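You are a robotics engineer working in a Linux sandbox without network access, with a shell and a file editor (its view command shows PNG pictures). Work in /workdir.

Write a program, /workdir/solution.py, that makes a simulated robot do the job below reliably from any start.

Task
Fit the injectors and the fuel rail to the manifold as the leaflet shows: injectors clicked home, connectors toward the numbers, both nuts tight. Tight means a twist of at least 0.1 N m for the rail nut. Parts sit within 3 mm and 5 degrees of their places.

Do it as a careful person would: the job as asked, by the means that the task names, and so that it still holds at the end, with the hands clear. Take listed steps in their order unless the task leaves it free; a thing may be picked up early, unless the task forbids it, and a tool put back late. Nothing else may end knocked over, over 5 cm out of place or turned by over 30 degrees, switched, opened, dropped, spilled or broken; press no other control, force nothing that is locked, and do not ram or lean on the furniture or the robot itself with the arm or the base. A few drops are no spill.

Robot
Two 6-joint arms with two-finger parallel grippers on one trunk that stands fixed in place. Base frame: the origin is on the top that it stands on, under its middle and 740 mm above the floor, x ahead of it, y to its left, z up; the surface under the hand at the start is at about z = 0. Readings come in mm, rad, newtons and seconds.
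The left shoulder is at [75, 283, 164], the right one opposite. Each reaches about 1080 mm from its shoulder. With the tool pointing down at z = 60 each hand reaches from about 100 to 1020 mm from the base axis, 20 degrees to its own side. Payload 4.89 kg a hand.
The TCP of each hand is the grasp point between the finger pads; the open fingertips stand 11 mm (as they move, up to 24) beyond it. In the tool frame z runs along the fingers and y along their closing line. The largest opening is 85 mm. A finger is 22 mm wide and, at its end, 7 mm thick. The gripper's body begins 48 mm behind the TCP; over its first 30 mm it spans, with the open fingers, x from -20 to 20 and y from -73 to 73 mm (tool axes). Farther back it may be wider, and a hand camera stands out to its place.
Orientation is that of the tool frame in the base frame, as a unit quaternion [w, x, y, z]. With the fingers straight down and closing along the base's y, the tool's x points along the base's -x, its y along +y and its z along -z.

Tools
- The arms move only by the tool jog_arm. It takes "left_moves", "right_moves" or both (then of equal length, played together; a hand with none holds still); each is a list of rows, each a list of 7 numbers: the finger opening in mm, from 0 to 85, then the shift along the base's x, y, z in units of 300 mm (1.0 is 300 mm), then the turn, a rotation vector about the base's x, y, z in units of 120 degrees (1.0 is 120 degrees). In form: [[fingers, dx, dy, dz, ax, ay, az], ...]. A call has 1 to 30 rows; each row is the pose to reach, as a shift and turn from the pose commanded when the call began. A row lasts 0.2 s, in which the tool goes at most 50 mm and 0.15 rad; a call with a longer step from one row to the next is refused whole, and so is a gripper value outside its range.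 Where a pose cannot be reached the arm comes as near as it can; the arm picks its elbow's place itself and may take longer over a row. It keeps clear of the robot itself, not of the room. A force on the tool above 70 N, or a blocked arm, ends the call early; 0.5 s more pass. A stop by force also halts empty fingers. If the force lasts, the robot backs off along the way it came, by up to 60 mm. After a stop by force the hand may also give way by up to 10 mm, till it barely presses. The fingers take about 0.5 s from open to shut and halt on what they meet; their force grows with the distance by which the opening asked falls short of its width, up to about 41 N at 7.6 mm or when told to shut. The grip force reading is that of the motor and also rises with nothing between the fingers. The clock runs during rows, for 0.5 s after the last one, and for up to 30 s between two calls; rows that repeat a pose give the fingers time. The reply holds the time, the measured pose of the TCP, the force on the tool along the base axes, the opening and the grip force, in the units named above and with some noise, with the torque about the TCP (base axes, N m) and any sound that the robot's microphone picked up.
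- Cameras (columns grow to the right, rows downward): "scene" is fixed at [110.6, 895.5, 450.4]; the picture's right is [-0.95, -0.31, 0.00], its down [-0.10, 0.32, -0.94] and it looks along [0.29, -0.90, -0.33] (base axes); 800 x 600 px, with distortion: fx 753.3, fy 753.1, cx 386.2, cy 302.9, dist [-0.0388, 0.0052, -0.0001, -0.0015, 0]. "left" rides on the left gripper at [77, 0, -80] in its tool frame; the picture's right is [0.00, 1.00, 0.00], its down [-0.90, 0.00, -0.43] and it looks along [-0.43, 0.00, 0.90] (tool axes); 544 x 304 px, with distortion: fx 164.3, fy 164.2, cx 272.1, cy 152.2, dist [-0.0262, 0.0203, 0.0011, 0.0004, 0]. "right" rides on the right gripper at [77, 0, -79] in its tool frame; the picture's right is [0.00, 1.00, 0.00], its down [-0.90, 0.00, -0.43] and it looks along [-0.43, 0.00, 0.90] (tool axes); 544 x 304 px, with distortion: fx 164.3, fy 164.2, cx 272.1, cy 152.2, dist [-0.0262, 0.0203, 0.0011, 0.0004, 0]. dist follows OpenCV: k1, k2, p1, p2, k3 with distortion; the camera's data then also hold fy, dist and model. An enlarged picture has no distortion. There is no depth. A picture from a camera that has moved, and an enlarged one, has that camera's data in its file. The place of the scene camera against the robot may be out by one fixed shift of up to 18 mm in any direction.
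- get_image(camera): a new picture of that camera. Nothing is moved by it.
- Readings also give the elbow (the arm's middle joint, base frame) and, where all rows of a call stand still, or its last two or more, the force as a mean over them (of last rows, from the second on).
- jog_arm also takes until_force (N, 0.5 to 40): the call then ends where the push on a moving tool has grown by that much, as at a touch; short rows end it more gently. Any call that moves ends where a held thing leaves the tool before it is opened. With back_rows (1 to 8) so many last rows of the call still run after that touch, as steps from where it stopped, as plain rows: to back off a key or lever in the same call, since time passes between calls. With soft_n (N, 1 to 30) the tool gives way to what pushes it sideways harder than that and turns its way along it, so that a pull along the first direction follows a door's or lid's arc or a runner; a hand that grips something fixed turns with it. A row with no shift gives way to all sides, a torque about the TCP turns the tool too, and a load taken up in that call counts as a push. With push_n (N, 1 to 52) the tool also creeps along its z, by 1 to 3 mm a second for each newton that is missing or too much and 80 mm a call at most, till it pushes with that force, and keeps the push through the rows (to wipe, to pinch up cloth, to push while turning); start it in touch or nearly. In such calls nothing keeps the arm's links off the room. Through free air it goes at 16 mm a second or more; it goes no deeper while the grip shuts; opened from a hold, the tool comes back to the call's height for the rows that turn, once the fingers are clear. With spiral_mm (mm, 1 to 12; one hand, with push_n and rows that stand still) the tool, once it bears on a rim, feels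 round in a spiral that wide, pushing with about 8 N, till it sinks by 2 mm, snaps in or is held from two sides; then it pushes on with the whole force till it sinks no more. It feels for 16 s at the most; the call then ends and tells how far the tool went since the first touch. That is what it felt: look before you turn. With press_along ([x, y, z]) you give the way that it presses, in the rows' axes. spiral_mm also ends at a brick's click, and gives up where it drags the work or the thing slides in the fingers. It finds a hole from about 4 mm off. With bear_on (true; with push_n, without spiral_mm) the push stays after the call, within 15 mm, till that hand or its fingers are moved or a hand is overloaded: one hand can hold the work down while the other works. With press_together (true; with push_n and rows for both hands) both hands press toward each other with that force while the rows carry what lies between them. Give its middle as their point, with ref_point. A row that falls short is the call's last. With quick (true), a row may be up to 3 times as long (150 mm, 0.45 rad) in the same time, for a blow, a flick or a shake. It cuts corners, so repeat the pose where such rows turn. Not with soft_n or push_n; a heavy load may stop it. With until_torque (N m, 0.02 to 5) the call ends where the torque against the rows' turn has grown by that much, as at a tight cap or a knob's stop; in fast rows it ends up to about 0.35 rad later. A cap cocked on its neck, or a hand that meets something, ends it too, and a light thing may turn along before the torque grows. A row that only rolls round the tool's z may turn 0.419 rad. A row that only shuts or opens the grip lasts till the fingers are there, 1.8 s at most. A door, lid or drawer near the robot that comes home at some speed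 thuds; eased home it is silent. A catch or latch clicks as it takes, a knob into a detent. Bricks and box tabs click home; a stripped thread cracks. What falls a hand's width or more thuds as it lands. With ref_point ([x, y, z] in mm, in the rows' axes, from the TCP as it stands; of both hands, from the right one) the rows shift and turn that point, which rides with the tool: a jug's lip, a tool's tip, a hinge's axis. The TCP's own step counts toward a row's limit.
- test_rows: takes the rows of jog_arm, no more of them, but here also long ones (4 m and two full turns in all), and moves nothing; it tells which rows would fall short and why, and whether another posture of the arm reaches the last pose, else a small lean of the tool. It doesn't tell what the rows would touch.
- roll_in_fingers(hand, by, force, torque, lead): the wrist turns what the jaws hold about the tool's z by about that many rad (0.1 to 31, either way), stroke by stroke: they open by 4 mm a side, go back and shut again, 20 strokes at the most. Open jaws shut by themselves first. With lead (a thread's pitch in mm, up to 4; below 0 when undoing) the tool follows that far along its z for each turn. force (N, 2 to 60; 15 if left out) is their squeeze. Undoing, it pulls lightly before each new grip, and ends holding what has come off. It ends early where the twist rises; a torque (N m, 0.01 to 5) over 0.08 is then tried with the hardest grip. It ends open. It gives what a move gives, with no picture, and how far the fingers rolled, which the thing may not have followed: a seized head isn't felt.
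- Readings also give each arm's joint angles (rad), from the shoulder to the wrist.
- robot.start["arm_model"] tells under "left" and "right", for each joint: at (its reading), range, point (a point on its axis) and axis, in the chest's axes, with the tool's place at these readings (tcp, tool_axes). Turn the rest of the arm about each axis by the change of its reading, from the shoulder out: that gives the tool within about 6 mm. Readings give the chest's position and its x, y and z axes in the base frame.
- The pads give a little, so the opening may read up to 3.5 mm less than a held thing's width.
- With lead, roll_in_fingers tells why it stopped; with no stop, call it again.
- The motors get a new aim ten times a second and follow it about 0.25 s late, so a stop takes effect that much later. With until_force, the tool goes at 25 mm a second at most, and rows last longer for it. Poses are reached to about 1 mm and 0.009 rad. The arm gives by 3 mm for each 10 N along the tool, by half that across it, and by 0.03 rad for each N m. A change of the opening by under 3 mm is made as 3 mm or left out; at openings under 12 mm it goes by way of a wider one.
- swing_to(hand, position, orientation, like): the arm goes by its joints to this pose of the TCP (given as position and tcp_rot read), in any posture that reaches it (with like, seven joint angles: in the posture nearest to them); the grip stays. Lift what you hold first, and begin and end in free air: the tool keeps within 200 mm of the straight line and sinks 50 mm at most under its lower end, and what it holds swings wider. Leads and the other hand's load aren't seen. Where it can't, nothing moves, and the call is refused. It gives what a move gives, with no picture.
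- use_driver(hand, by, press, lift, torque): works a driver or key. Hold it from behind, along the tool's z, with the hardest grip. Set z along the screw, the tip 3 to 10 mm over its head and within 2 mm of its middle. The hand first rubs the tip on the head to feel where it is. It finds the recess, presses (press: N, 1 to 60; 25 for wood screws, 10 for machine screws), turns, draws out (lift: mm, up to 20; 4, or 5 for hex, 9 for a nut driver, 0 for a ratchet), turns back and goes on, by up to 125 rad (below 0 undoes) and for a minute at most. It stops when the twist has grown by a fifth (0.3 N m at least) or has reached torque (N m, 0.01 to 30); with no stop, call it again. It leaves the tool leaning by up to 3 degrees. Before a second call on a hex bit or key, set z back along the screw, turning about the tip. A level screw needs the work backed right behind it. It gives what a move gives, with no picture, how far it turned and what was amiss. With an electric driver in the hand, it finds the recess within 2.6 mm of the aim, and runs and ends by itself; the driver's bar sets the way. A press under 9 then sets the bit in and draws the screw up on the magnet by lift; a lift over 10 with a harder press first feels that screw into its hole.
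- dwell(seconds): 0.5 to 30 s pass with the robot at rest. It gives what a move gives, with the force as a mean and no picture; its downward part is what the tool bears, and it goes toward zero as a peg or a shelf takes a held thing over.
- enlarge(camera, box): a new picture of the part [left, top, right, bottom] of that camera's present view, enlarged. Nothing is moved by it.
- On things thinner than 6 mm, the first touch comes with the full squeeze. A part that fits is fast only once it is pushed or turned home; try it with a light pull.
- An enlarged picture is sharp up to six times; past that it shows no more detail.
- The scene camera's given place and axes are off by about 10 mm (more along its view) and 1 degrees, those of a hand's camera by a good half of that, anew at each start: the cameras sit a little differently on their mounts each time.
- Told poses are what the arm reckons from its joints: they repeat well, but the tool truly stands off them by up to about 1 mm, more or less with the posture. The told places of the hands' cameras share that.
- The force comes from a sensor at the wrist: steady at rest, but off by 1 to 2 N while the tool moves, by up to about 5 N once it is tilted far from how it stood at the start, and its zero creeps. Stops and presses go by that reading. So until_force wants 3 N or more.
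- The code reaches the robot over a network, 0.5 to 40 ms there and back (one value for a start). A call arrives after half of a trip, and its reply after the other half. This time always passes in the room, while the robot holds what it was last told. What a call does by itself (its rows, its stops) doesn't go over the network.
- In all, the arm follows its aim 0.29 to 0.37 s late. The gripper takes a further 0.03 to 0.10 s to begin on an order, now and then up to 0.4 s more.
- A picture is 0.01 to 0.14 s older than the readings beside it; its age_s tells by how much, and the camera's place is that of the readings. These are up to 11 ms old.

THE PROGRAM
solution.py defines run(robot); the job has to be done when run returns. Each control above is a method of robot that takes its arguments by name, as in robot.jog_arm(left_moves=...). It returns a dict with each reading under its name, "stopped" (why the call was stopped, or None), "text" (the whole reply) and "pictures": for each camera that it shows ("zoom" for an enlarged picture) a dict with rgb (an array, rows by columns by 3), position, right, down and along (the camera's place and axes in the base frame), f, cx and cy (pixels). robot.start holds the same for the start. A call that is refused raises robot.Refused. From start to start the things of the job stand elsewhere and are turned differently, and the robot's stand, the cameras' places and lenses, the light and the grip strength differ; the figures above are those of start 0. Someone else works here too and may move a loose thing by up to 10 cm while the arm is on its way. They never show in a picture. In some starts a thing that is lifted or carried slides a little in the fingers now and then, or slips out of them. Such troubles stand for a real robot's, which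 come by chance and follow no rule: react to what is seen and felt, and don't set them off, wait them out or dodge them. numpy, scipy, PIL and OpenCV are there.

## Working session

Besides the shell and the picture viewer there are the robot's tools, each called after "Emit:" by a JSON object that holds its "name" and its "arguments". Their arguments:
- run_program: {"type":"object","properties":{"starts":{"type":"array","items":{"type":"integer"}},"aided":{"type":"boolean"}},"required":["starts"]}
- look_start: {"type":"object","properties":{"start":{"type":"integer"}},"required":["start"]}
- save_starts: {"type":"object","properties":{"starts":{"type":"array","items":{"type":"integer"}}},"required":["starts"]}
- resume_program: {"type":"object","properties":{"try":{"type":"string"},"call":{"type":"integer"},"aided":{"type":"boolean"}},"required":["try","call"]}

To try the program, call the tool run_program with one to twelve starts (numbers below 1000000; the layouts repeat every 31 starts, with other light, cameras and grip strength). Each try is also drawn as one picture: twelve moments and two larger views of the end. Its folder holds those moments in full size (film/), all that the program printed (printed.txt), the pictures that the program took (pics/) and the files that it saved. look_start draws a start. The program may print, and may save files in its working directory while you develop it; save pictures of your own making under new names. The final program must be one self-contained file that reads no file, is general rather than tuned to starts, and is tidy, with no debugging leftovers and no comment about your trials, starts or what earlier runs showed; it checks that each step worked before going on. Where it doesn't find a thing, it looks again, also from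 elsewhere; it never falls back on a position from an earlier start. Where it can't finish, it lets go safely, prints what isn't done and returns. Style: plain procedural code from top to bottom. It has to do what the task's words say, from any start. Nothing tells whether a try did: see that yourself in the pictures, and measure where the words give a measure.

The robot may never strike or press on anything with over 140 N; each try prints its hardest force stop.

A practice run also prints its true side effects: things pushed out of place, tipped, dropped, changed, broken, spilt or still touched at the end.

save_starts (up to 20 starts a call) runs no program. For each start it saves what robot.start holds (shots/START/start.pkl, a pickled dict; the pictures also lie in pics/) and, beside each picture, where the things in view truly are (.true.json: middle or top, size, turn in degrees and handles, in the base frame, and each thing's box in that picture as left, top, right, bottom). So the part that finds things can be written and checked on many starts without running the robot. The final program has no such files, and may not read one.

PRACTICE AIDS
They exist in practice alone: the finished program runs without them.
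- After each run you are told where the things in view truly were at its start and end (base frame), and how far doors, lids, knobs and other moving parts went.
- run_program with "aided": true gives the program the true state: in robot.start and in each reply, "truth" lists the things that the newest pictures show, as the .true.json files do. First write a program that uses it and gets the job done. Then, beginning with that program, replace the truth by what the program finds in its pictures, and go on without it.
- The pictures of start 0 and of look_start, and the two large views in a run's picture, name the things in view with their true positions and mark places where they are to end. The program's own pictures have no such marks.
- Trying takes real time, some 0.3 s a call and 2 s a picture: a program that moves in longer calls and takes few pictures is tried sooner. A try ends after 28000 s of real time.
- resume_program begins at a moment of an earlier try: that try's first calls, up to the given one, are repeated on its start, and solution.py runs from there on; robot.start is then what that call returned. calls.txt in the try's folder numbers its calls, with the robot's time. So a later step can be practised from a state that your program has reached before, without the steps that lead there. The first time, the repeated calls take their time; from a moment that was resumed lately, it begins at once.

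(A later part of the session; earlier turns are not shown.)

```bash
cd /workdir && cat src/45_parts.py src/50_picking.py
```

```text
# ---------------------------------------------------------------- the loose parts

LYING = np.array([level(0, 0, yaw) @ ALONG_X @ level(0, 0, roll) @ pose((0, 0, -7))
                  for yaw in np.arange(24) * np.pi / 12 for roll in (-1.45, 1.45, -2.5, 2.5)])
ORANGE_AT = [(x, 0, z) for x in (-6, 0, 6) for z in (-1, 6, 13)] + [(x, 0, x / 2.7 + z) for x in (14, 20) for z in (-1.5, 1.5, 4.5)]
BARE_AT = [(0, 0, -10), (0, 0, -16), (0, 0, 27), (-15, 0, 2), (-15, 0, 12), (15, 0, -7), (14, 0, 21), (30, 0, 12)]
GREEN_AT = [(0, 0, -31), (0, 0, 31)]
ALL_ROUND = np.arange(12) * np.pi / 6
NEARLY = np.array([4, 4, 4, 0.15, 0.15, 0.2])
serials = itertools.count()


def on_table(view, points):
    """Which points lie over the table and aren't hidden in the view."""
    inside = ((points[:, :2] > np.array(TABLE)[:, 0]) & (points[:, :2] < np.array(TABLE)[:, 1])).all(1)
    return inside & visible(view, points)


def pixels_per_mm(view, point):
    return view["f"] / place(inverse(camera_of(view)), point)[2]


def orange_match(view, frame):
    """How well an injector's orange parts match the orange patches that they touch in a view, from 0 to 2."""
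    drawn = np.zeros(view["size"][::-1], np.uint8)
    for part in INJECTOR:
        if part["cue"] == "orange":
            pixels = project(view, place(frame, part["points"])).clip(-1e4, 1e4).round().astype(np.int32)
            cv2.fillConvexPoly(drawn, cv2.convexHull(pixels), 1)
    _, labels = cv2.connectedComponents((view["maps"]["orange"][..., 0] > 0.5).astype(np.uint8))
    seen = np.isin(labels, labels[(drawn > 0) & (labels > 0)])
    return (seen & drawn).sum() * (1 / max((seen | drawn).sum(), 1) + 1 / max(seen.sum(), 1))


def best_fit(shape, guesses, views, spread):
    """Fits a part from each guess; gives the best pose and the share of its outline that is seen."""
    scale = max(pixels_per_mm(view, guesses[0][:3, 3]) for view in views)
    reaches = np.array([6, 4, 2, 1, 0.7] if shape is RAIL else [3, 2, 1.2, 0.7, 0.5])
    fits = [fit(shape, guess, views, spread, np.maximum(reaches * scale, 2).round()) for guess in guesses]
    if shape is INJECTOR:
        return max(fits, key=lambda found: found[1] + 1.5 * np.mean([orange_match(view, found[0]) for view in views]))
    return max(fits, key=lambda found: found[1])


def spun(frame, turns=(0, -0.26, 0.26, 0.52)):
    return [frame @ level(0, 0, turn) for turn in turns]


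def resting(view, pixel, size):
    """The middle of a part of this half size that a pixel shows, resting on the table, the manifold or the rack."""
    heights = np.arange(150.0, -1, -2)[:, None]
    points = on_level(view, np.tile(pixel, (len(heights), 1)), heights)
    inside = [distance_to(*world[name], points, 1) < 0 for name in ("manifold", "rack") if name in world]
    return on_level(view, pixel[None], heights[np.any(inside + [heights[:, 0] == 0], 0).argmax()] + size)[0]


def patches(view, shape):
    """The patches of a part's own colour in a view: the middle pixel of each, its area and its length."""
    colour = view["maps"]["orange"][..., 0]
    masks = [colour > 0.6]
    if shape is not INJECTOR:
        # Brass that glares is nearly white, so a patch that stands by itself may be pale in part.
        brass = view["maps"]["brass"][..., 0]
        colour = brass * (cv2.dilate(colour, np.ones((5, 5))) < 0.8)
        masks = [brass > 0.3, colour > 0.72]
    found, seeds = [], colour > 0.58
    for mask in masks:
        _, labels = cv2.connectedComponents(cv2.morphologyEx(mask.astype(np.uint8), cv2.MORPH_CLOSE, np.ones((5, 5))))
        for label in np.unique(labels[seeds & (labels > 0)]):
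            pixels = np.argwhere(labels == label)[:, ::-1]
            middle, radius = cv2.minEnclosingCircle(pixels.astype(np.float32))
            scale = pixels_per_mm(view, resting(view, np.array(middle), 10))
            if len(pixels) > 25 * scale ** 2 and radius < (30 if shape is INJECTOR else 21) * scale:
                found.append((np.array(middle), len(pixels) / scale ** 2, 2 * radius / scale))
                seeds &= labels != label
    return found


def green_near(view, point, reach):
    return cv2.dilate(view["maps"]["green"], np.ones((2 * int(reach * pixels_per_mm(view, point)) + 1,) * 2))


def lying_injectors(view):
    """The poses of the injectors that lie flat on the table in a view."""
    orange, found = view["maps"]["orange"][..., 0], []
    spots = on_level(view, np.argwhere(cv2.erode(orange, np.ones((3, 3))) > 0.6)[:, ::-1], 13)
    spots = spots[np.unique((spots / 2.5).round(), axis=0, return_index=True)[1]]
    spots = spots[on_table(view, spots)]
    if not len(spots):
        return found
    layers = (1, orange, ORANGE_AT), (-0.7, orange, BARE_AT), (0.4, green_near(view, spots.mean(0), 2.5), GREEN_AT)
    scores = sum(weight * sample(view, layer, spots[:, None, None] + np.array([place(lying, at) for lying in LYING])).mean(2)
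                 for weight, layer, at in layers)
    while scores.max() > 0.62:
        centre = spots[scores.max(1).argmax()]
        near = np.flatnonzero(np.linalg.norm(spots - centre, axis=1) < 10)
        ways = np.argsort(-scores[near].max(0))[:4]
        guesses = [shifted(LYING[way], spots[near[scores[near, way].argmax()]]) for way in ways]
        frame, share = best_fit(INJECTOR, guesses, [view], NEARLY)
        if share > 0.5:
            found.append(frame)
            scores[distance_to(INJECTOR, frame, spots) < 4] = 0
        scores[near] = 0
    return found


def shows(view, pixel, things, margin):
    """Whether the sight line of a pixel passes one of the things within a margin."""
    return hidden((things, *NO_COVER[1:]), camera_of(view)[:3, 3], on_level(view, pixel[None], 0), margin)[0]


def spot_injectors(view):
    """The poses of the loose injectors in a view; only the place is right for one that doesn't lie flat on the table."""
    found = lying_injectors(view)
    known = [(INJECTOR, frame) for frame in found] + [thing for name, thing in world.items() if name.startswith("injector")]
    for pixel, area, _ in patches(view, INJECTOR):
        middle = resting(view, pixel, 13)
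        if area > 110 and on_table(view, middle[None])[0] and not shows(view, pixel, known, 2.0):
            found.append(shifted(LYING[0], middle))
    return found


def spot_nuts(view):
    """The places of the loose nuts in a view."""
    found = []
    others = [thing for name, thing in world.items() if thing[0] is RAIL or thing[0] is INJECTOR or name.startswith("nut")]
    if "rack" in world:
        others.append(([dict(rim, solid=True) for rim in RACK[1:]], world["rack"][1]))
    for pixel, area, length in patches(view, NUT):
        middle = resting(view, pixel, NUT_TOP / 2)
        if area > 40 and 10 < length < 32 and on_table(view, middle[None])[0] and not shows(view, pixel, others, 3.0):
            found.append(pose(middle - UP * NUT_TOP / 2))
    return found


def rails_between(start, end):
    """Guesses for a rail whose brass ends are at two points."""
    along = unit(end - start)
    across = unit(np.cross(along, UP))
    frame = pose((start + end) / 2, np.stack([across, along, np.cross(across, along)], 1))
    return [frame @ level(0, 0, yaw) @ pose(turn=(0, roll, 0)) @ pose(-RAIL_ENDS.mean(0))
            for yaw in (0, np.pi) for roll in np.arange(10) * np.pi / 5]


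def spot_rail(views):
    """The pose of the rail in the views, upright on the table or else any way up; None if it isn't seen."""
    best, best_share = search(RAIL, views, (RAIL_TOP,), np.radians(np.arange(0, 360, 3)))
    span = np.ptp(RAIL_ENDS[:, 1])
    for view in views if best_share < 0.75 else ():
        eye, ends = camera_of(view)[:3, 3], [resting(view, pixel, 18) for pixel, _, _ in patches(view, RAIL)]
        for pair in itertools.combinations([end for end in ends if on_table(view, end[None])[0]], 2):
            scale = span / np.linalg.norm(pair[0] - pair[1])
            if 0.65 < scale < 1.1:
                frame, share = best_fit(RAIL, rails_between(*(eye + (np.array(pair) - eye) * scale)), [view], FREE / 3)
                if share > best_share + 0.05:
                    best, best_share = frame, share
    return best if best_share > 0.55 else None


def colour_centre(shape, views, near):
    """The point where the sight lines through the part's coloured patches near a point meet."""
    across, offset = np.eye(3) * 1e-3, near * 1e-3
    for view in views:
        camera, expected = camera_of(view), project(view, near)
        middles = [pixel for pixel, _, _ in patches(view, shape)]
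        middle = min(middles, key=lambda pixel: np.linalg.norm(pixel - expected), default=expected)
        ray = camera[:3, :3] @ unit(np.append((middle - view["centre"]) / view["f"], 1))
        across = across + np.eye(3) - np.outer(ray, ray)
        offset = offset + camera[:3, 3] - ray * (ray @ camera[:3, 3])
    return np.linalg.solve(across, offset)


def any_poses(shape, views, near):
    """Guesses for a part that may lie any way up, and on top of something."""
    if shape is RAIL:
        return rails_between(*(colour_centre(RAIL, views, end) for end in place(near, RAIL_ENDS)))
    centre = colour_centre(shape, views, middle_of(near))
    if shape is NUT:
        axes = [pose(), pose(turn=(np.pi, 0, 0))] + [level(0, 0, yaw) @ pose(turn=(0, 1.75, 0)) for yaw in np.arange(18) * np.pi / 9]
        return [shifted(guess, centre) @ pose((0, 0, -7)) for axis in axes for guess in spun(axis, (0, np.pi / 6))]
    turns = Rotation.random(8000, 0).as_matrix()
    scores = sum(sample(view, layer, centre + (np.array(at) - (5, 0, 7)) @ np.swapaxes(turns, 1, 2)).mean(1) for view in views
                 for layer, at in ((view["maps"]["orange"][..., 0], ORANGE_AT), (green_near(view, centre, 4), GREEN_AT)))
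    guesses = [pose(centre, turns[k]) @ pose((-5, 0, -7)) for k in np.argsort(-scores)[:200]]
    return sorted(guesses, key=lambda guess: -sum(orange_match(view, guess) for view in views))[:12]


def loose(kind=""):
    return [name for name in world if name.startswith("loose " + kind)]


def loose_name(shape):
    return f"loose {'injector' if shape is INJECTOR else 'nut' if shape is NUT else 'rail'} {next(serials)}"


def middle_of(frame):
    return place(frame, (0, 0, 7))


def register(views):
    """Enters the things of the views that aren't known yet."""
    if "rack" not in world:
        frame, share = search(RACK, views, (24,), np.radians(np.arange(0, 90, 3)))
        if share > 0.6:
            world["rack"] = (RACK, frame)
    if not any(shape is RAIL for shape, _ in world.values()):
        frame = spot_rail(views)
        if frame is not None:
            world[loose_name(RAIL)] = (RAIL, frame)
    for kind, shape, spot in (("injector", INJECTOR, spot_injectors), ("nut", NUT, spot_nuts)):
        found = [(len(outline(shape, frame, view)[0]), frame) for view in views for frame in spot(view)]
        for _, frame in sorted(found, key=lambda sighting: -sighting[0]):
            if all(np.linalg.norm(middle_of(frame) - middle_of(world[name][1])) > (17 if shape is NUT else 28) for name in loose(kind)):
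                world[loose_name(shape)] = (shape, frame)


def scan(robot, places, size, distance, directions, swing):
    """Looks at places of the table, each with the hand given, and enters what lies there."""
    views = []
    for hand, x, y in places:
        try:
            park(robot, OTHER[hand], swing)
            views.append(look(robot, hand, patch(x, y, size, 1.1 * size), distance, directions, skip=loose()))
        except Trouble:
            continue
    if views:
        register(views)


def survey(robot, first=DOWN, swing=-1.5):
    """Looks over the whole table, each hand over the far side."""
    places = (("left", 170, -380), ("left", 490, -380), ("left", 490, -60), ("left", 190, -120),
              ("right", 190, 150), ("right", 470, 200), ("right", 440, 480), ("right", 150, 440))
    scan(robot, places, 200, 480, [first] + ring(0.25) + ring(0.5), swing)


def look_around(robot, frame):
    x, y = frame[:2, 3]
    beside_an_arm = x < 330 and abs(y) > 200
    hand = "left" if (y > 0) != beside_an_arm else "right"
    scan(robot, [(hand, x, y)], 170, 420, [DOWN] + ring(0.3) + ring(0.6), -1.5)


# ---------------------------------------------------------------- picking up

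# The tool in the injector's frame when it holds the body from the inlet's end.
END_GRIP = pose((0, 0, 23.5), np.diag([1.0, -1.0, -1.0]))
SWINGS = (-0.7, -1.5, 0.1, -2.2)
sought = []     # the poses of the parts that a hand has gone for
misses = []     # the hand and the tool pose of each grip that has failed


def backed(tool, by):
    return tool @ pose((0, 0, -by))


def grips_at(frame, spot, cost, closings, leans, width, play, depths):
    """Grips from above on a point of a part: cost, tool pose, opening and the width to be held.

    The fingers open by one of the plays more than the width, and their tips go past the point by one of the
    depths; the first of each is the best.
    """
    grips = []
    for closing, (roll, tilt) in itertools.product(closings, leans):
        across = frame[:3, :3] @ closing
        along = unit(DOWN - across * (DOWN @ across))
        tool = pose(place(frame, spot), np.stack([np.cross(across, along), across, along], 1))
        tool = tool @ pose(turn=(roll, 0, 0)) @ pose(turn=(0, tilt, 0))
        for (rank, more), depth in itertools.product(enumerate(play), depths):
            grip = backed(tool, fingertip(width) - depth)
            if place(grip, gripper_cloud(width + more))[:, 2].min() > 1.2:
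                grips.append((cost + rank + 4 * abs(roll) + 3 * abs(tilt) + (depths[0] - depth) ** 2 / 10, grip, width + more, width))
    return grips


def grips_for(shape, frame):
    tilts = (0, -0.25, 0.25, -0.5, 0.5)
    if shape is RAIL:
        sides = [side for side in np.vstack([np.eye(3)[::2], -np.eye(3)[::2]]) if abs(frame[2, :3] @ side) < 0.75]
        return [grip for y in (0, -12, 12, -38, 38, -76, 76, -114, 114)
                for grip in grips_at(frame, (0, y, 24), abs(y) / 8, sides, [(0, tilt) for tilt in tilts], 18, (22, 10), (13, 9, 5))]
    across = unit(frame[:3, :3].T @ np.cross(frame[:3, 2], UP))
    if shape is NUT:
        flats, leans = [level(0, 0, np.pi / 6 + k * np.pi / 3)[:3, 0] for k in range(6)], [(0, tilt) for tilt in tilts]
        if frame[2, 2] > 0.7:
            return grips_at(frame, (0, 0, 8), 0, flats, leans, 13, (15, 8), (4, 2, 0))
        if frame[2, 2] < -0.7:
            return grips_at(frame, (0, 0, 0), 0, flats, leans, 18, (12, 6), (7, 4))
        # On its side it is taken so that the camera will be uppermost when it is stood up.
        return [grip for cost, closing in ((0, across), (6, -across))
                for grip in grips_at(frame, (0, 0, 14), cost, [closing], leans, 15, (15, 8), (5, 3.5, 2))]
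    # The sleeve is the best place on an injector, as it leaves the body free for the other hand.
    leans = list(itertools.product((0, -0.18, 0.18, -0.35, 0.35), tilts))
    grips = [(-2, frame @ END_GRIP, 32, 20)] if frame[2, 2] > 0.5 else []
    return grips + [grip for z, cost, width in ((-17, 0, 19), (-23, 1, 19), (-33, 6, 13), (32, 3, 13), (38, 5, 13))
                    for grip in grips_at(frame, (0, 0, z), cost, (across, -across), leans, width, (13, 6), (7.5, 5.5, 3.5, 2))]


def choose_grip(name, hands=HANDS, swings=SWINGS):
    """The best grip on a part that has room: its cost, its hand, how the other arm is parked, and the grip; or None."""
    options, (shape, frame) = [], world[name]
    near = [thing for thing in world.values() if distance_to(*thing, frame[None, :3, 3], 150)[0] < 150]
    grips = grips_for(shape, frame)
    for hand in hands:
        ways = solve(hand, [backed(grip[1], by) for grip in grips for by in (0, 4, 12, 25, 50)]).reshape(-1, 5, 6)
        extras = np.zeros(len(grips))
        if shape is RAIL:
            extras = 20 * np.isnan(solve(hand, [rail_seat(hand) @ inverse(frame) @ grip[1] for grip in grips])).any(1)
        for grip, way, extra in zip(grips, ways, extras):
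            if not np.isnan(way).any():
                cost = (grip[0] + extra + 0.3 * abs(way[0, 5]) + 0.15 * abs(way[0, 5] - joints_of(hand)[5])
                        + abs(grip[1][1, 3] - SHOULDER[1] * MIRROR[hand][1]) / 1000)
                cost += sum(3 + 3 * (gap(tool, grip[1])[1] < 0.4) for side, tool in misses
                            if side == hand and gap(tool, grip[1])[0] < 50)
                options.append((cost, hand, way, grip))
    best = None
    for cost, hand, way, grip in sorted(options, key=lambda option: option[0]):
        if best and cost >= best[0]:
            break
        fingers = place(grip[1], gripper_cloud(grip[2]))
        if any(distance_to(*thing, fingers, 5).min() < 0.7 for thing in near):
            continue
        if shape is INJECTOR and grip[0] >= 0:
            cost += 6 * (distance_to(gripper_shape(32), frame @ END_GRIP, place(grip[1], gripper_cloud(19)), 5).min() < 3)
        for swing in swings:
            room = clearance(hand, way, grip[2], other=None if swing is None else (parked(OTHER[hand], swing), 60))
            if room.min() > 0.7 and room[-1] > 6:
                cost += max(0, 4.5 - room[1:].min())
                if not best or cost < best[0]:
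                    best = (cost, hand, swing, grip)
                break
    return best


def close_on(robot, hand, width):
    """Shuts the fingers; tells whether they hold something of about this width."""
    set_fingers(robot, hand, 0, 3)
    return width - 4.5 < reading[hand + "_opening"] < width + 3.5


def sight(shape, frame, view):
    """The pose of the part that lies about there in a view; None if there is none."""
    if shape is RAIL:
        seen = [found for found in [spot_rail([view])] if found is not None]
    elif shape is NUT:
        seen = [best_fit(NUT, spun(spot), [view], ON_TABLE)[0] for spot in spot_nuts(view)]
    else:
        seen = spot_injectors(view)
    away = [np.linalg.norm((middle_of(found) - middle_of(frame))[:2]) for found in seen]
    return seen[np.argmin(away)] if seen and min(away) < (70 if shape is RAIL else 30) else None


def freedom(shape, frame):
    """How far a part's pose may be off: one that stands flat on the table can only slide and turn."""
    return ON_TABLE if shape is not INJECTOR and abs(frame[2, 3]) < 0.01 and frame[2, 2] > 0.9999 else FREE / 3


def inspect(robot, name):
    """Measures a loose part from two sides; gives the views. A part that isn't there any more is forgotten."""
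    shape, frame = world[name]
    choice = choose_grip(name)
    hand, swing = choice[1:3] if choice else ("right" if frame[1, 3] > 0 else "left", -1.5)
    park(robot, OTHER[hand], swing)
    distance = 320 if shape is RAIL else 200
    views = [look(robot, hand, corners(shape, frame), distance, [DOWN] + ring(0.25) + ring(0.5), 25, [name])]
    found = sight(shape, frame, views[0])
    if found is None:
        del world[name]
        leads.append(frame)
        raise Trouble(f"the {name} isn't where it was")
    world[name] = (shape, found)
    first = unit(found[:3, 3] - camera_of(views[0])[:3, 3])
    directions = [direction for direction in ring(0.55, 12) + ring(0.3) if direction @ first < 0.92]
    views.append(look(robot, hand, corners(shape, found), distance, directions, 22, [name], prefer=0))
    found, share = best_fit(shape, spun(found, ALL_ROUND if shape is INJECTOR else (0,)), views, freedom(shape, found))
    if share < (0.85 if shape is NUT else 0.75 if shape is RAIL else 0.62):
        other, other_share = best_fit(shape, any_poses(shape, views, found), views, FREE / 3)
        log('any pose', six(other), round(share, 2), round(other_share, 2), truly(shape, other))
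        found = other if other_share > share + 0.05 else found
    world[name] = (shape, confirm(shape, found, views))
    return views


def confirm(shape, frame, views):
    """The part's pose from all these views, if the newest shows it where the others did."""
    found, share = best_fit(shape, [frame], views, freedom(shape, frame))
    newest = fit(shape, found, views[-1:], FREE / 100, [max(2, round(0.6 * pixels_per_mm(views[-1], found[:3, 3])))])[1]
    log('confirm', six(found), round(share, 2), round(newest, 2), six(inverse(frame) @ found), truly(shape, found))
    if min(share, newest) < 0.4:
        raise Trouble("the part has moved")
    return found


def pick(robot, name):
    """Picks up a loose part; gives the hand that holds it."""
    views, shape = inspect(robot, name), world[name][0]
    choice = choose_grip(name)
    if choice is None:
        raise Trouble(f"there is no room to grip the {name}")
    _, hand, swing, (_, tool, _, _) = choice
    try:
        park(robot, OTHER[hand], swing)
        travel(robot, hand, backed(tool, 50), 50)
        views.append(snap(robot, hand, corners(*world[name], 8), [name]))
        world[name] = (shape, confirm(*world[name], views))
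        choice = choose_grip(name, [hand], [None])
        if choice is None:
            raise Trouble(f"there is no room to grip the {name}")
        _, tool, opening, width = choice[3]
        log('grip', hand, swing, round(choice[0], 1), six(inverse(world[name][1]) @ tool), opening)
        travel(robot, hand, backed(tool, 50), opening)
        straight(robot, hand, tool, step=5, until_force=8)
        if not close_on(robot, hand, width):
            raise Trouble(f"the {name} isn't gripped")
    except Trouble:
        misses.append((hand, tool))
        raise
    held[hand] = (shape, inverse(tool_pose(hand)) @ world.pop(name)[1])
    straight(robot, hand, backed(tool, 50), step=10)
    return hand


def load_of(hand):
    return tool_pose(hand) @ held[hand][1]


def carry_to(robot, hand, goal, **options):
    """Takes the held part straight to a pose."""
    straight(robot, hand, goal @ inverse(held[hand][1]), **options)


def feel_to(robot, hand, goal, force):
    """Takes the held part slowly toward a pose until it touches."""
    return jog(robot, hand, line(aims[hand], goal @ inverse(held[hand][1]), 3)[:30], until_force=force)


def let_go(robot, hand, name, rise=50):
    """Opens the fingers and draws back; the part is entered under this name."""
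    world[name] = (held[hand][0], load_of(hand))
    del held[hand]
    set_fingers(robot, hand, max(width_of(hand) + 16, 32))
    straight(robot, hand, backed(tool_pose(hand), rise), step=30)


def awry(shape, frame):
    """How far a part is from the way up in which it is best picked."""
    if shape is RAIL:
        # It has to be rolled over its back, as its tabs bar the other way.
        return abs((np.arctan2(frame[2, 0], frame[2, 2]) + np.pi / 2) % (2 * np.pi) - np.pi / 2) + abs(frame[2, 1])
    return abs(frame[2, 2]) if shape is INJECTOR else -frame[2, 2]


def put_down(robot, hand):
    """Lays the held part on a free place of the table, leaning the hand so that it is best to pick again."""
    shape, in_hand = held[hand]
    leans = itertools.product(np.linspace(-1.1, 1.1, 45) if shape is RAIL else (0,), np.linspace(-0.7, 1.2, 77))
    frames = [pose(turn=(roll, 0, 0)) @ pose(turn=(0, tilt, 0)) @ pose(turn=DOWNWARD) @ in_hand for roll, tilt in leans]
    frame = pose(turn=min(frames, key=lambda frame: awry(shape, frame))[:3, :3])
    points = np.vstack([place(frame, cloud(shape)), place(frame @ inverse(in_hand), gripper_cloud(width_of(hand)))])
    frame[2, 3] = -points[:, 2].min()
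    goals = np.array([level(x, y, yaw) @ frame for x, y, yaw in
                      itertools.product(range(150, 600, 40), range(-460, 461, 40), np.arange(8) * np.pi / 4)])
    joints = solve(hand, shifted(goals, UP * 40) @ inverse(in_hand))
    costs = np.linalg.norm(joints - joints_of(hand), axis=1) + abs(goals[:, 1, 3]) / 500
    body = place(inverse(frame), points[points[:, 2] < points[:, 2].min() + 40][::5])
    for k in np.argsort(costs)[:np.isfinite(costs).sum()]:
        if (all(distance_to(*thing, place(goals[k], body)).min() > 40 for thing in world.values())
                and clearance(hand, joints[k], width_of(hand))[0] >= 18):
            travel(robot, hand, shifted(goals[k], UP * 40) @ inverse(in_hand))
            feel_to(robot, hand, shifted(goals[k], DOWN * 6), 5)
            return let_go(robot, hand, loose_name(shape))
    raise Trouble("there is no free place on the table")


def fetch(robot, kind, tries):
    """Gives a hand that holds a part of this kind. The more tries have failed, the wider it looks."""
    if held:
        return next(iter(held))
    while leads:
        look_around(robot, leads.pop())
    if tries % 4 == 3 or not loose(kind):
        for name in loose(kind):
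            del world[name]
        survey(robot, slant(2.4 * tries, 0.4) if tries > 1 else DOWN, SWINGS[tries % 2])
    if not loose(kind):
        raise Trouble(f"no {kind} is found")
    name = min(loose(kind), key=lambda name: (sum(gap(world[name][1], tried)[0] < 30 for tried in sought),
                                              gap(world[name][1], world["manifold"][1])[0]))
    sought.append(world[name][1])
    return pick(robot, name)


def fetch_upright(robot, kind, tries):
    """Gives a hand that holds a nut or the rail from its top, near its middle."""
    hand = fetch(robot, kind, tries)
    grip = inverse(held[hand][1])
    if grip[2, 2] > -0.85 or abs(grip[1, 3]) > 30:
        put_down(robot, hand)
        raise Trouble(f"the {kind} had to be laid down to be gripped anew")
    return hand
```

```bash
cd /workdir && cat src/52_fitting.py src/55_injectors.py src/60_rail.py src/65_nuts.py src/70_run.py; ls dev; cat dev/r.sh dev/off.py dev/lg.sh
```

```text
# ---------------------------------------------------------------- fitting a held part

INJECTOR_HEIGHT, RAIL_HEIGHT = 72.0, 96.0
TAB_TOP, THREAD_TOP = 130.0, 137.7


def injector_seat(hand, number):
    return manifolds[hand] @ level(0, BORES[number], np.pi, INJECTOR_HEIGHT)


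def rail_seat(hand):
    return manifolds[hand] @ level(0, 0, 0, RAIL_HEIGHT)


def nut_seat(hand, number, height=TAB_TOP):
    return manifolds[hand] @ level(*STUDS[number], 0, height)


def both_views(robot, shape, frame, margin, skip=()):
    """Pictures of a part from those hands that see it."""
    views = [snap(robot, hand, corners(shape, frame, margin), skip) for hand in HANDS
             if np.linalg.norm(tool_pose(hand)[:3, 3] - frame[:3, 3]) < 400]
    views = [view for view in views if len(outline(shape, frame, view)[0]) > 12]
    if not views:
        raise Trouble("no camera sees the part")
    return views


def measure(robot, hand):
    """Finds with both cameras how the held part lies in the hand; it may have slid, or swung about the pads."""
    shape, pads = held[hand][0], tool_pose(hand) @ pose((0, 0, 15))
    views = both_views(robot, shape, load_of(hand), 10)
    guesses = spun(load_of(hand), (0, -0.4, 0.4) if shape is INJECTOR else (0,))
    frame, share = best_fit(shape, guesses, views, FREE / 4)
    log('measured', six(inverse(load_of(hand)) @ frame), round(share, 2), truly(shape, frame))
    if share < 0.62 or gap(frame, load_of(hand))[0] > 2.5:
        guesses = [pads @ pose((0, 0, sink), (0, swing, 0)) @ inverse(pads) @ load_of(hand)
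                   for swing in (-0.3, -0.15, -0.06, 0, 0.06, 0.15, 0.3) for sink in (0, 5)]
        guesses += spun(frame, ALL_ROUND if shape is INJECTOR else (0,))
        frame, share = best_fit(shape, guesses, views, FREE / 4)
        log('measured anew', six(inverse(load_of(hand)) @ frame), round(share, 2), truly(shape, frame))
    if share < 0.45:
        raise Trouble("the part isn't seen in the hand")
    held[hand] = (shape, inverse(tool_pose(hand)) @ frame)
    return frame


def room_beside(hand, tools, other_joints):
    """The room that a hand has at these poses, with the other arm in a posture."""
    joints = solve(hand, tools)
    if np.isnan(joints).any():
        return -np.inf
    return clearance(hand, joints, 30, set(world) - {"mast", "leaflet"}, (other_joints, 60), {}).min()


def give_way(robot, hand, tools):
    """Parks the other arm, unless it stands high and leaves room for these poses of a hand."""
    other = OTHER[hand]
    if tool_pose(other)[2, 3] < 250 or room_beside(hand, tools, joints_of(other)) < 18:
        park(robot, other, max(SWINGS, key=lambda swing: room_beside(hand, tools, parked(other, swing))))


def offer(robot, hand, seat, height):
    """Holds the part over its seat, where the other hand's camera watches it if it can get there."""
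    shape, tool = held[hand][0], seat @ inverse(held[hand][1])
    give_way(robot, hand, [tool, shifted(tool, UP * height)])
    travel(robot, hand, shifted(tool, UP * height))
    directions = [slant(-MIRROR[hand][1] * toward, angle) for angle in (1.0, 0.8) for toward in (1.0, 0.7, 1.3, 0.4, 1.7, 2.1, 2.5)]
    for distance in (300, 360) if shape is RAIL else (220, 300):
        with contextlib.suppress(Trouble):
            move_to_see(robot, OTHER[hand], corners(shape, load_of(hand), 4), distance, directions)
            break
    measure(robot, hand)


def check_seated(robot, name, seat, reach, angle):
    """Looks whether a part that was let go sits in its seat; if so, it no longer counts as loose."""
    shape = world[name][0]
    frame, share = best_fit(shape, [seat], both_views(robot, shape, seat, 4, [name]), FREE / 4)
    log('seated', six(inverse(seat) @ frame), round(share, 2), truly(shape, frame))
    far, turned = gap(frame, seat)
    if share < 0.45 or far > reach or turned > angle:
        raise Trouble("the part doesn't sit right")
    del world[name]


def clicked(reply):
    return any(line.startswith("heard") and ("snap" in line or "click" in line) for line in reply["text"].splitlines())


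def push(robot, hand, force, **options):
    """Pushes down where the hand is; tells whether something clicked."""
    return clicked(jog(robot, hand, [aims[hand]] * 6, push_n=force, press_along=DOWN.tolist(), **options))


def lower(robot, hand, seat, height, slack):
    """Lowers the held part from a height to within a slack of its seat; tells whether something clicked."""
    carry_to(robot, hand, shifted(seat, UP * height))
    home = clicked(feel_to(robot, hand, shifted(seat, DOWN * 6), 6))
    log('touch', six(inverse(seat) @ load_of(hand)))
    for options in ({"soft_n": 2}, {"spiral_mm": 4}):
        if not home and load_of(hand)[2, 3] > seat[2, 3] + slack:
            home = push(robot, hand, 10, **options)
            log('eased', options, six(inverse(seat) @ load_of(hand)))
    if not home and load_of(hand)[2, 3] > seat[2, 3] + slack:
        raise Trouble("the part doesn't go in")
    return home


# ---------------------------------------------------------------- the injectors


def meeting(giver):
    """Tool poses of the giver and the taker at which both have room to pass the held injector on, or None."""
    taker, side = OTHER[giver], -MIRROR[giver][1]
    frames = []
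    spots = itertools.product((230, 330), (0, -80, 80), (200, 290))
    for spot, toward, angle, spin in itertools.product(spots, (0, -0.5, 0.5), (0.8, 0.5, 1.1), range(12)):
        lean = unit(np.cross(DOWN, slant(side * np.pi / 2 + toward, angle))) * angle
        frames.append(pose(spot, lean) @ level(0, 0, spin * np.pi / 6))
    frames = np.array(frames)
    gives, takes = frames @ inverse(held[giver][1]), frames @ END_GRIP
    give_joints, take_joints, wait_joints = solve(giver, gives), solve(taker, takes), solve(taker, takes @ pose((0, 0, -70)))
    costs = (np.linalg.norm(give_joints - joints_of(giver), axis=1) + np.linalg.norm(take_joints - parked(taker, 0.2), axis=1)
             + frames[:, 2, 3] / 200 + 0 * wait_joints.sum(1))
    for joints in (give_joints, take_joints):
        costs += 4 * np.clip(0.35 - np.minimum(joints - LOWEST, HIGHEST - joints), 0, 1).sum(1)
    for k in np.argsort(costs)[:min(60, np.isfinite(costs).sum())]:
        if (clearance(giver, give_joints[k], 19, other=(wait_joints[k], 60))[0] > 15
                and clearance(taker, wait_joints[k], 60, other=(give_joints[k], 19))[0] > 15
                and clearance(taker, take_joints[k], 32, other=(give_joints[k], 19), loads={})[0] > 0):
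            return gives[k], takes[k]
    return None


def hand_over(robot, giver):
    """Passes the injector to the other hand, which takes it from the inlet's end."""
    taker, places = OTHER[giver], meeting(giver)
    if places is None:
        put_down(robot, giver)
        raise Trouble("the injector can't be passed on as it is held")
    give, take = places
    travel(robot, giver, give)
    travel(robot, taker, backed(take, 70), 60)
    frame = measure(robot, giver)
    take = frame @ END_GRIP
    log('room', clearance(taker, solve(taker, take), 32, loads={}))
    straight(robot, taker, backed(take, 45), 32)
    straight(robot, taker, take, step=5, until_force=8)
    if not close_on(robot, taker, 20):
        raise Trouble("the other hand doesn't get hold of the injector")
    log('both', reading[taker + '_ft_force'], reading[giver + '_ft_force'], reading[taker + '_opening'], reading[giver + '_opening'])
    del held[giver]
    held[taker] = (INJECTOR, inverse(tool_pose(taker)) @ frame)
    set_fingers(robot, giver, 30)
    straight(robot, giver, backed(aims[giver], 70), step=12)
    return taker


def by_its_end(hand):
    far, turned = gap(inverse(held[hand][1]), END_GRIP)
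    return far < 8 and turned < 0.4


def press_on_top(robot, hand, frame):
    """Presses an injector that stands in its bore with shut fingers; tells whether it clicked."""
    top = frame @ END_GRIP @ pose((0, 0, END_GRIP[2, 3] - 37.5 - fingertip(0)))
    straight(robot, hand, backed(top, 12), 0)
    set_fingers(robot, hand, 0)
    jog(robot, hand, line(aims[hand], backed(top, -6), 3), until_force=6)
    home = any(push(robot, hand, force) for force in (35, 44, 52))
    straight(robot, hand, backed(top, 25))
    return home


def fit_injector(robot, tries):
    """Fits an injector to the free bore that is nearest to the hand's own side."""
    hand = fetch(robot, "injector", tries)
    if not by_its_end(hand):
        hand = hand_over(robot, hand)
    free = [number for number in range(4) if f"injector {number + 1}" not in world]
    number = min(free, key=lambda number: MIRROR[hand][1] * injector_seat(hand, number)[1, 3])
    seat, name = injector_seat(hand, number), loose_name(INJECTOR)
    offer(robot, hand, seat, 45)
    home = lower(robot, hand, seat, 26, 4)
    if not home and abs(heading(inverse(seat) @ measure(robot, hand))) > 0.055:
        raise Trouble("the injector has turned in the hand")
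    for force in (18, 28, 38):
        if not home and load_of(hand)[2, 3] > seat[2, 3] - 3:
            home = push(robot, hand, force, soft_n=3)
    log('pressed', home, six(inverse(seat) @ load_of(hand)))
    let_go(robot, hand, name)
    if not (home or press_on_top(robot, hand, seat)):
        raise Trouble("the injector doesn't click")
    check_seated(robot, name, seat, 2.8, 0.07)
    world[f"injector {number + 1}"] = (INJECTOR, seat)


# ---------------------------------------------------------------- the rail


def fit_rail(robot, tries):
    hand = fetch_upright(robot, "rail", tries)
    seat, name = rail_seat(hand), loose_name(RAIL)
    offer(robot, hand, seat, 42)
    lower(robot, hand, seat, 27, 2.5)
    push(robot, hand, 15, soft_n=3)
    log('pressed', six(inverse(seat) @ load_of(hand)))
    let_go(robot, hand, name)
    check_seated(robot, name, seat, 4.5, 0.08)
    world["rail"] = (RAIL, seat)


# ---------------------------------------------------------------- the nuts

PITCH, TWIST = 1.25, 0.25
ON_STUD = np.array([0.25, 0.25, 5, 1e-3, 1e-3, 0.5])


def set_on_stud(robot, hand, number):
    """Lowers the held nut over a stud, down to its thread."""
    seats = np.array(spun(nut_seat(hand, number, THREAD_TOP), np.arange(24) * np.pi / 12))
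    tools = seats @ inverse(held[hand][1])
    # The other hand should look through the gap between the fingers.
    costs = abs(solve(hand, tools)[:, 5]) + 4 * abs(tools[:, :3, 1] @ slant(-MIRROR[hand][1], np.pi / 2))
    seat = seats[np.nan_to_num(costs, nan=99).argmin()]
    offer(robot, hand, seat, 28)
    lower(robot, hand, seat, 14, 3)
    let_go(robot, hand, f"nut {number + 1}", 40)


def wrench_pose(hand, frame):
    """The tool upright on a nut, its fingers over two flats and its wrist free to roll."""
    tools = np.array(spun(frame, np.arange(6) * np.pi / 3)) @ pose((0, 0, 5.5 + fingertip(13)), DOWNWARD)
    return tools[np.nan_to_num(abs(solve(hand, tools)[:, 5]), nan=99).argmin()]


def roll(robot, hand, by):
    """Turns the nut between the fingers; tells whether it has stopped at the full twist."""
    reply = note(robot.roll_in_fingers(hand=hand, by=by, force=20, torque=TWIST, lead=PITCH * np.sign(by)))
    aims[hand], openings[hand] = tool_pose(hand), width_of(hand)
    return "torque asked for" in (reply["stopped"] or "")


def see_nut(robot, hand, number):
    """Looks at a stud from just above; gives the pose of the nut on it."""
    name = f"nut {number + 1}"
    travel(robot, hand, backed(wrench_pose(hand, world[name][1]), 35), 26)
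    view = snap(robot, hand, corners(*world[name], 8), [name])
    guesses = [guess for height in (TAB_TOP, 133, 136, 139) for guess in spun(nut_seat(hand, number, height))]
    frame, share = best_fit(NUT, guesses, [view], ON_STUD)
    log('nut', six(inverse(guesses[0]) @ frame), round(share, 2), truly(NUT, frame))
    if share < 0.5:
        leads.append(world.pop(name)[1])
        raise Trouble("the nut isn't on its stud")
    world[name] = (NUT, frame)
    return frame


def fit_nut(robot, tries, number):
    name = f"nut {number + 1}"
    if name not in world:
        set_on_stud(robot, fetch_upright(robot, "nut", tries), number)
    hand = HANDS[(number + tries // 3) % 2]
    give_way(robot, hand, spun(wrench_pose(hand, world[name][1]), np.arange(-2.5, 2.6, 0.5)))
    tight = False
    for _ in range(7):
        frame = see_nut(robot, hand, number)
        if tight and frame[2, 3] < TAB_TOP + 1.5:
            return
        tool = wrench_pose(hand, frame)
        straight(robot, hand, backed(tool, 20))
        straight(robot, hand, tool, step=5, until_force=8)
        if tight:
            # It is tight above its seat, so it has not found its thread.
            roll(robot, hand, -2 * np.pi)
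        tight = roll(robot, hand, 19) and roll(robot, hand, 3)
        straight(robot, hand, backed(tool_pose(hand), 35))
    raise Trouble("the nut doesn't get tight")


# ---------------------------------------------------------------- the job


def prepare(robot, tries):
    """Finds the manifold, the leaflet and the parts."""
    find_manifold(robot)
    view = find_leaflet(robot)
    for hand in reversed(HANDS):
        park(robot, OTHER[hand])
        calibrate(robot, hand)
    world["leaflet"] = (LEAFLET, flatten(fit(LEAFLET, world["leaflet"][1], [view], ON_TABLE)[0]))
    survey(robot)
    log('survey', *(f"\n   {name} {six(frame)} {truly(shape, frame)}" for name, (shape, frame) in world.items()))


def make_room(robot, tries):
    """Moves away the parts that couldn't be gripped once others are fitted."""
    injectors = {f"injector {k + 1}": (INJECTOR, injector_seat("left", k)) for k in range(4)}
    for kind, fitted in (("injector", injectors), ("nut", dict(injectors, rail=(RAIL, rail_seat("left"))))):
        for name in loose(kind):
            if gap(world[name][1], world["manifold"][1])[0] < 300:
                world.update(fitted)
                reachable = choose_grip(name)
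                for other in fitted:
                    del world[other]
                if not reachable:
                    put_down(robot, pick(robot, name))


def recover(robot, keep):
    """Brings both hands into free air. A part that is held is laid down, unless it is to be kept."""
    for hand in sorted(HANDS, key=lambda hand: hand in held):
        if hand not in held and openings[hand] < 20:
            set_fingers(robot, hand, max(width_of(hand) + 12, 26))
        away = shifted(tool_pose(hand), UP * 45) if hand in held else backed(tool_pose(hand), 60)
        joints = np.vstack([joints_of(hand), solve(hand, away)])
        if not np.isnan(joints).any() and np.diff(clearance(hand, joints, width_of(hand)))[0] > 3:
            jog(robot, hand, line(aims[hand], away, 8), until_force=25)
    if not keep:
        for hand in list(held):
            put_down(robot, hand)


def look_over(robot, tries):
    """Looks at the whole work from in front."""
    hand = HANDS[tries % 2]
    park(robot, OTHER[hand])
    directions = [slant(toward, angle) for angle in (0.6, 0.35) for toward in (0, -0.6, 0.6, -1.2, 1.2)]
    move_to_see(robot, hand, corners(*world["rail"]), 360, directions, ["rail"])
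    for name in [name for name in world if name.startswith(("injector", "rail", "nut"))]:
        shape, seat = world[name]
        frame, share = best_fit(shape, [seat], [snap(robot, hand, corners(shape, seat, 6), [name])], FREE / 30)
        log('last', name, six(inverse(seat) @ frame), round(share, 2), truly(shape, frame))
        if share < 0.35:
            raise Trouble(f"the {name} isn't seen in its place")


def finish(robot, tries):
    """Leaves both hands empty and high above the table."""
    for hand in list(held):
        put_down(robot, hand)
    for hand in HANDS:
        if tool_pose(hand)[2, 3] < 250:
            park(robot, hand)


def attempt(robot, what, step, *arguments):
    """Tries a step until it works; tells whether it did."""
    for tries in range(14):
        try:
            if tries:
                recover(robot, keep=tries % 3 != 0)
            step(robot, tries, *arguments)
            checkpoint()
            return True
        except (Trouble, Dropped, robot.Refused) as trouble:
            print(f"{what}: {trouble}")
            log('TROUBLE', what, trouble)
            checkpoint()
    return False


def run(robot):
    robot = begin(robot)
    steps = [("finding the parts", prepare), ("making room", make_room)]
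    steps += [(f"the {rank} injector", fit_injector) for rank in ("first", "second", "third", "fourth")]
    steps += [("the rail", fit_rail), ("the first nut", fit_nut, 0), ("the second nut", fit_nut, 1),
              ("trying the first nut again", fit_nut, 0), ("the last look", look_over)]
    steps = remaining(steps)
    while steps and attempt(robot, *steps[0]):
        steps.pop(0)
    attempt(robot, "clearing the hands", finish)
    print("Not done: " + ", ".join(step[0] for step in steps) if steps else "Done.")
XL0.npy
XR0.npy
__pycache__
_r.py
_r2.py
build.sh
cal0.py
debug.py
dims.py
ed.py
gaps.pkl
lg.sh
lib.py
meas.py
meas2.py
meas3.py
mont.py
names.py
odd.sh
off.py
r.sh
sheet.py
show.py
t1.py
t10.py
t11.py
t12.py
t13.py
t14.py
t15.py
t16.py
t17.py
t18.py
t19.py
t2.py
t3.py
t4.py
t5.py
t6.py
t7.py
t8.py
t9.py
vis.py
vm.py
vn.py
x1.py
x2.py
x3.py
x4.py
x5.py
#!/bin/bash
# r.sh [checkpoint first-step [last-step]] : dev build, resuming if given
cd /workdir
if [ -n "$1" ]; then python3 -c "import sys; print('RESUME =', tuple(sys.argv[1:]))" "$@" > dev/_r.py; else : > dev/_r.py; fi
cat dev/_r.py $EXTRA > dev/_r2.py; dev/build.sh dev/_r2.py
import sys, glob, pickle, os
exec(''.join(open(f).read() for f in sorted(glob.glob('/workdir/src/[0-9]*.py'))))
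np.set_printoptions(suppress=True,linewidth=200,precision=2)
def _unpack(things): return {k: (globals()[s] if isinstance(s, str) else s, T) for k, (s, T) in things.items()}
def load(f, skip=(), state=True):
    z=pickle.load(open(f,'rb'))
    if state:
        mounts.update(z['mounts']); reading.clear(); reading.update(z['reading']); world.clear(); world.update(_unpack(z['world'])); held.clear(); held.update(_unpack(z['held']))
    if skip=='all': skip=list(world)
    if skip=='loose': skip=[n for n in world if n.startswith('loose') or n in('rail','rack')]
    cover=cover_of(skip)
    v=make_view(z['picture'],z['hand'],cover); v['rgb']=z['picture']['rgb']; v['z']=z; v['file']=f
    return v
def overlay(v,items,sc=2,label=None):
    im=cv2.resize(v['rgb'][:,:,::-1],None,fx=sc,fy=sc,interpolation=cv2.INTER_CUBIC)
    for shape,T in items:
        try: P,px,n,c=outline(shape,T,v); o,w=seek_edges(v,px,n,c,2)
        except Exception as e: continue
        for p,oo,ww in zip(px,o,w):
            cv2.circle(im,tuple(((p+.5)*sc*16-8).round().astype(int)),int(10*sc),(0,255,0) if ww>.5 and abs(oo)<1.3 else (0,0,255),-1,cv2.LINE_AA,4)
    if label: cv2.putText(im,label,(4,14),cv2.FONT_HERSHEY_SIMPLEX,.45,(0,0,0),3); cv2.putText(im,label,(4,14),cv2.FONT_HERSHEY_SIMPLEX,.45,(0,255,255),1)
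    return im
def sheet(ims,cols,out='pics/a.png'):
    H=max(i.shape[0] for i in ims); W=max(i.shape[1] for i in ims); rows=(len(ims)+cols-1)//cols
    o=np.zeros((rows*H,cols*W,3),np.uint8)
    for k,i in enumerate(ims):
        r,c=divmod(k,cols); o[r*H:r*H+i.shape[0],c*W:c*W+i.shape[1]]=i
    cv2.imwrite('/workdir/'+out,o)
def six(T): return np.r_[T[:3,3].round(2),np.degrees(Rotation.from_matrix(T[:3,:3]).as_rotvec()).round(2)]
def fits(run):
    out=[]
    with open(run+'/fits.pkl','rb') as f:
        while True:
            try: out.append(pickle.load(f))
            except EOFError: return out
def state(path):
    s=pickle.load(open(path,'rb')); run=os.path.dirname(path)
    vs=[f for f in sorted(glob.glob(run+'/v*.pkl')) if pickle.load(open(f,'rb'))['call']<=s['calls']]
    load(vs[-1]); world.clear(); held.clear()
    mounts.update(s['mounts']); lenses.update(s['lenses']); world.update(_unpack(s['world'])); held.update(_unpack(s['held'])); aims.update(s['aims']); openings.update(s['openings'])
    for k, v in s.get('extra', {}).items(): globals()[k].update(v)
def log(*a): print(*a)
def truly(*a): return ''
#!/bin/bash
# lg.sh RUN from to [width] : compact log
cat /workdir/runs/$1*/log.txt | grep -v "until_force': 8} |  | \[\]" | grep -v "   off " | awk -F'[c ]' -v a=$2 -v b=$3 '/^\[c/ && $2>=a && $2<=b' | sed "s/stopped in row \([0-9]*\) ([a-z]* hand): /row\1 /; s/the force on the tool changed by as much as[^|]*/FORCE /; s/'press_along': \[0.0, 0.0, -1.0\]//; s/ r[0-9]*\]/]/; s/  */ /g" | cut -c1-${4:-190}
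```

```bash
cd /workdir && cat dev/debug.py dev/build.sh dev/odd.sh dev/ed.py dev/show.py dev/vn.py; ls runs | tail -30; du -sh runs
```

```text
# ======== development only
import pickle as _pk, time as _tm, traceback as _tb
np.set_printoptions(suppress=True, linewidth=200, precision=2)
_D = {'n': 0, 't0': _tm.time(), 'calls': 0, 'truth': None}
def six(T): return np.r_[T[:3,3].round(2),np.degrees(Rotation.from_matrix(T[:3,:3]).as_rotvec()).round(2)]
def log(*a):
    with open('log.txt', 'a') as f: print(f"[c{_D['calls']} t{reading.get('t',0):.0f} r{_tm.time()-_D['t0']:.0f}]", *a, file=f)
_NAMES = {id(v): k for k, v in list(globals().items()) if isinstance(v, list) and k.isupper()}
def _pack(things): return {k: (_NAMES.get(id(s), s), T) for k, (s, T) in things.items()}
def _unpack(things): return {k: (globals()[s] if isinstance(s, str) else s, T) for k, (s, T) in things.items()}
_make_view = make_view
def make_view(picture, hand, cover):
    v = _make_view(picture, hand, cover); v['picture'] = picture; _D['n'] += 1; v['n'] = _D['n']
    _pk.dump(dict(picture=picture, hand=hand, reading=dict(reading), mounts=dict(mounts), world=_pack(world), held=_pack(held), truth=_D['truth'], call=_D['calls'],
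                  who=[f.name for f in _tb.extract_stack()[-6:-1]]), open(f"v{_D['n']:03d}.pkl", 'wb'))
    return v
_fit = fit
def fit(shape, frame, views, *a, **k):
    T, s = _fit(shape, frame, views, *a, **k)
    rec = (_NAMES.get(id(shape), '?'), [v.get('n') for v in views], frame, T, s, dict(mounts), _tb.extract_stack()[-2].name)
    _pk.dump(rec, open('fits.pkl', 'ab'))
    return T, s
class _Spy:
    def __init__(self, robot): self._r = robot; self.start = robot.start; self.Refused = robot.Refused; _D['truth'] = robot.start.get('truth')
    def __getattr__(self, name):
        def call(**k):
            try: r = getattr(self._r, name)(**k)
            except self.Refused as e: log('REFUSED', name, e); raise
            _D['calls'] += 1
            if r.get('truth'): _D['truth'] = r['truth']
            opts = {a: b for a, b in k.items() if not a.endswith('_moves') and a not in ('box', 'camera')}
            extra = [l for l in r['text'].split('\n') if not l.startswith(('t:', 'left_', 'right_', 'chest', 'head pan')) and 'joints allow' not in l and 'of its own' not in l]
            if name != 'enlarge' and (opts or extra or r['stopped']):
                h = k.get('hand') or ('left' if 'left_moves' in k else 'right')
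                log('  ', name, h, opts, '|', (r['stopped'] or '')[:75], '|', [e[:260] for e in extra if e != r['stopped']], r.get(h+'_position'), 'F', r.get(h+'_ft_force'), 'M', r.get(h+'_moment'), 'op', r.get(h+'_opening'), r.get(h+'_grip_force'))
            return r
        return call
_jog = jog
def jog(robot, hand, poses, *a, **k):
    r = _jog(robot, hand, poses, *a, **k); far, turned = gap(tool_pose(hand), poses[-1])
    if far > 1.5 or turned > 0.02: log('   off', hand, six(inverse(poses[-1]) @ tool_pose(hand)), 'F', reading[hand + '_ft_force'])
    return r
def tr(kind, zmin=30): return [(t['centre'], t['yaw'], t['tilt']) for t in (_D['truth'] or []) if kind in t['name'] and 'leaflet' not in t['name'] and t['centre'][2] > zmin]
def checkpoint():
    _pk.dump(dict(mounts=dict(mounts), lenses={h: {k: v for k, v in l.items() if k not in ('maps', 'picture')} for h, l in lenses.items()}, world=_pack(world), held=_pack(held), aims=dict(aims), openings=dict(openings), calls=_D['calls'], extra={k: globals()[k] for k in ('manifolds',)}, leads=list(leads), step=_D.get('step')), open(f"state{_D['calls']:04d}.pkl", 'wb'))
def restore(robot, path):
    s = _pk.load(open('/workdir/runs/' + path, 'rb')); note(robot.start)
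    mounts.update(s['mounts']); lenses.update(s['lenses']); world.update(_unpack(s['world'])); held.update(_unpack(s['held'])); aims.update(s['aims']); openings.update(s['openings']); _D['calls'] = s['calls']
    for k, v in s.get('extra', {}).items(): globals()[k].update(v)
    leads.extend(s.get('leads', [])); [next(serials) for _ in range(100 + s['calls'])]

_CENTRE = {'INJECTOR': ('injector', (7, 0, 0)), 'RAIL': ('fuel rail', (19, -10.5, 17)), 'NUT': ('nut', (0, 0, 7))}
def truly(shape, frame):
    kind = _NAMES.get(id(shape))
    if kind not in _CENTRE or not _D['truth']: return ''
    word, c = _CENTRE[kind]; c = place(frame, c)
    ts = [t for t in _D['truth'] if word in t['name'] and 'leaflet' not in t['name']]
    if not ts: return 'T none'
    t = min(ts, key=lambda t: np.linalg.norm(c - t['centre']))
    return f"T-me {(np.array(t['centre']) - c).round(1)} yaw {t['yaw']} tilt {t['tilt']}/{np.degrees(np.arccos(frame[2, 2].clip(-1, 1))):.0f}"
RESUME = None   # (checkpoint, name of first step)
def begin(robot):
    robot = _Spy(robot)
    if RESUME: restore(robot, RESUME[0])
    else: wake(robot)
    return robot
def remaining(steps):
    if not RESUME: return steps
    names = [s[0] for s in steps]
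    return steps[names.index(RESUME[1]):names.index(RESUME[2]) + 1 if len(RESUME) > 2 else None]
#!/bin/bash
# build.sh [extra files appended after the debug section]
cd /workdir; cat src/[0-9]*.py dev/debug.py "$@" > solution.py; python3 -c "import solution" && wc -l solution.py
#!/bin/bash
# odd.sh RUNGLOB : unusual replies
cd /workdir/runs; grep -E "REFUSED|\| \[['\"]" $1*/log.txt | grep -v "\['heard: snap'\] \|fingers rolled\|went since the first touch\|\['heard: thud'\]" | sed "s#/log.txt:##; s/ r[0-9]*\]/]/; s/approached as far as the arm can//; s/  */ /g" | cut -c1-${2:-220}
def sub(path, old, new, count=1):
    path='/workdir/'+path; s=open(path).read(); assert s.count(old)>=1, (path, old); open(path,'w').write(s.replace(old,new,count))
def cut(path, start, end, new=''):
    path='/workdir/'+path; s=open(path).read(); a=s.index(start); b=s.index(end,a) if end else len(s); open(path,'w').write(s[:a]+new+s[b:])
# show.py RUN cols scale n1 n2 a-b ...   : views with the last fit drawn (n: no overlay)
exec(open('/workdir/dev/off.py').read())
run=glob.glob('/workdir/runs/'+sys.argv[1]+'*')[0]; cols=int(sys.argv[2]); sc=float(sys.argv[3]); ns=[]; plain=False
for a in sys.argv[4:]:
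    if a=='n': plain=True
    elif '-' in a: ns+=range(int(a.split('-')[0]),int(a.split('-')[1])+1)
    else: ns.append(int(a))
F=fits(run) if os.path.exists(run+'/fits.pkl') else []
ims=[]
for n in ns:
    if not os.path.exists(f'{run}/v{n:03d}.pkl'): continue
    v=load(f'{run}/v{n:03d}.pkl','all')
    own=[f for f in F if n in f[1] and f[0]!='?']
    items=[]; lab=f"{n} {v['hand'][0]} c{v['z']['call']} {'/'.join(w for w in v['z']['who'][-3:] if w not in ('snap','look'))}"
    if own and not plain:
        m=max(len(f[1]) for f in own); own=[f for f in own if len(f[1])==m]
        own=[f for f in own if f[1]==own[-1][1] and f[0]==own[-1][0]]; f=max(own,key=lambda f:f[4]); mounts.update(f[5]); items=[(globals()[f[0]],f[3])]; lab+=f' {f[4]:.2f}'
    ims.append(overlay(v,items,sc,lab))
sheet(ims,cols)
# vn.py RUN call-from call-to : view numbers
import sys,glob,pickle
run=glob.glob('/workdir/runs/'+sys.argv[1]+'*')[0]
for f in sorted(glob.glob(run+'/v*.pkl')):
    z=pickle.load(open(f,'rb'))
    if int(sys.argv[2])<=z['call']<=int(sys.argv[3]): print(int(f[-7:-4]), z['call'], z['hand'][0], '/'.join(w for w in z['who'][-4:] if w not in('snap','look')), end='; ')
014_start0
015_start0
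016_start0
017_start0
018_start0
019_start1
019_start2
020_start0
021_start1
021_start2
022_start10
022_start3
022_start4
022_start5
022_start6
022_start7
022_start8
022_start9
023_start10
023_start11
023_start12
023_start13
023_start14
023_start15
023_start16
023_start17
023_start18
023_start6
023_start7
023_start9
2.4G	runs
```

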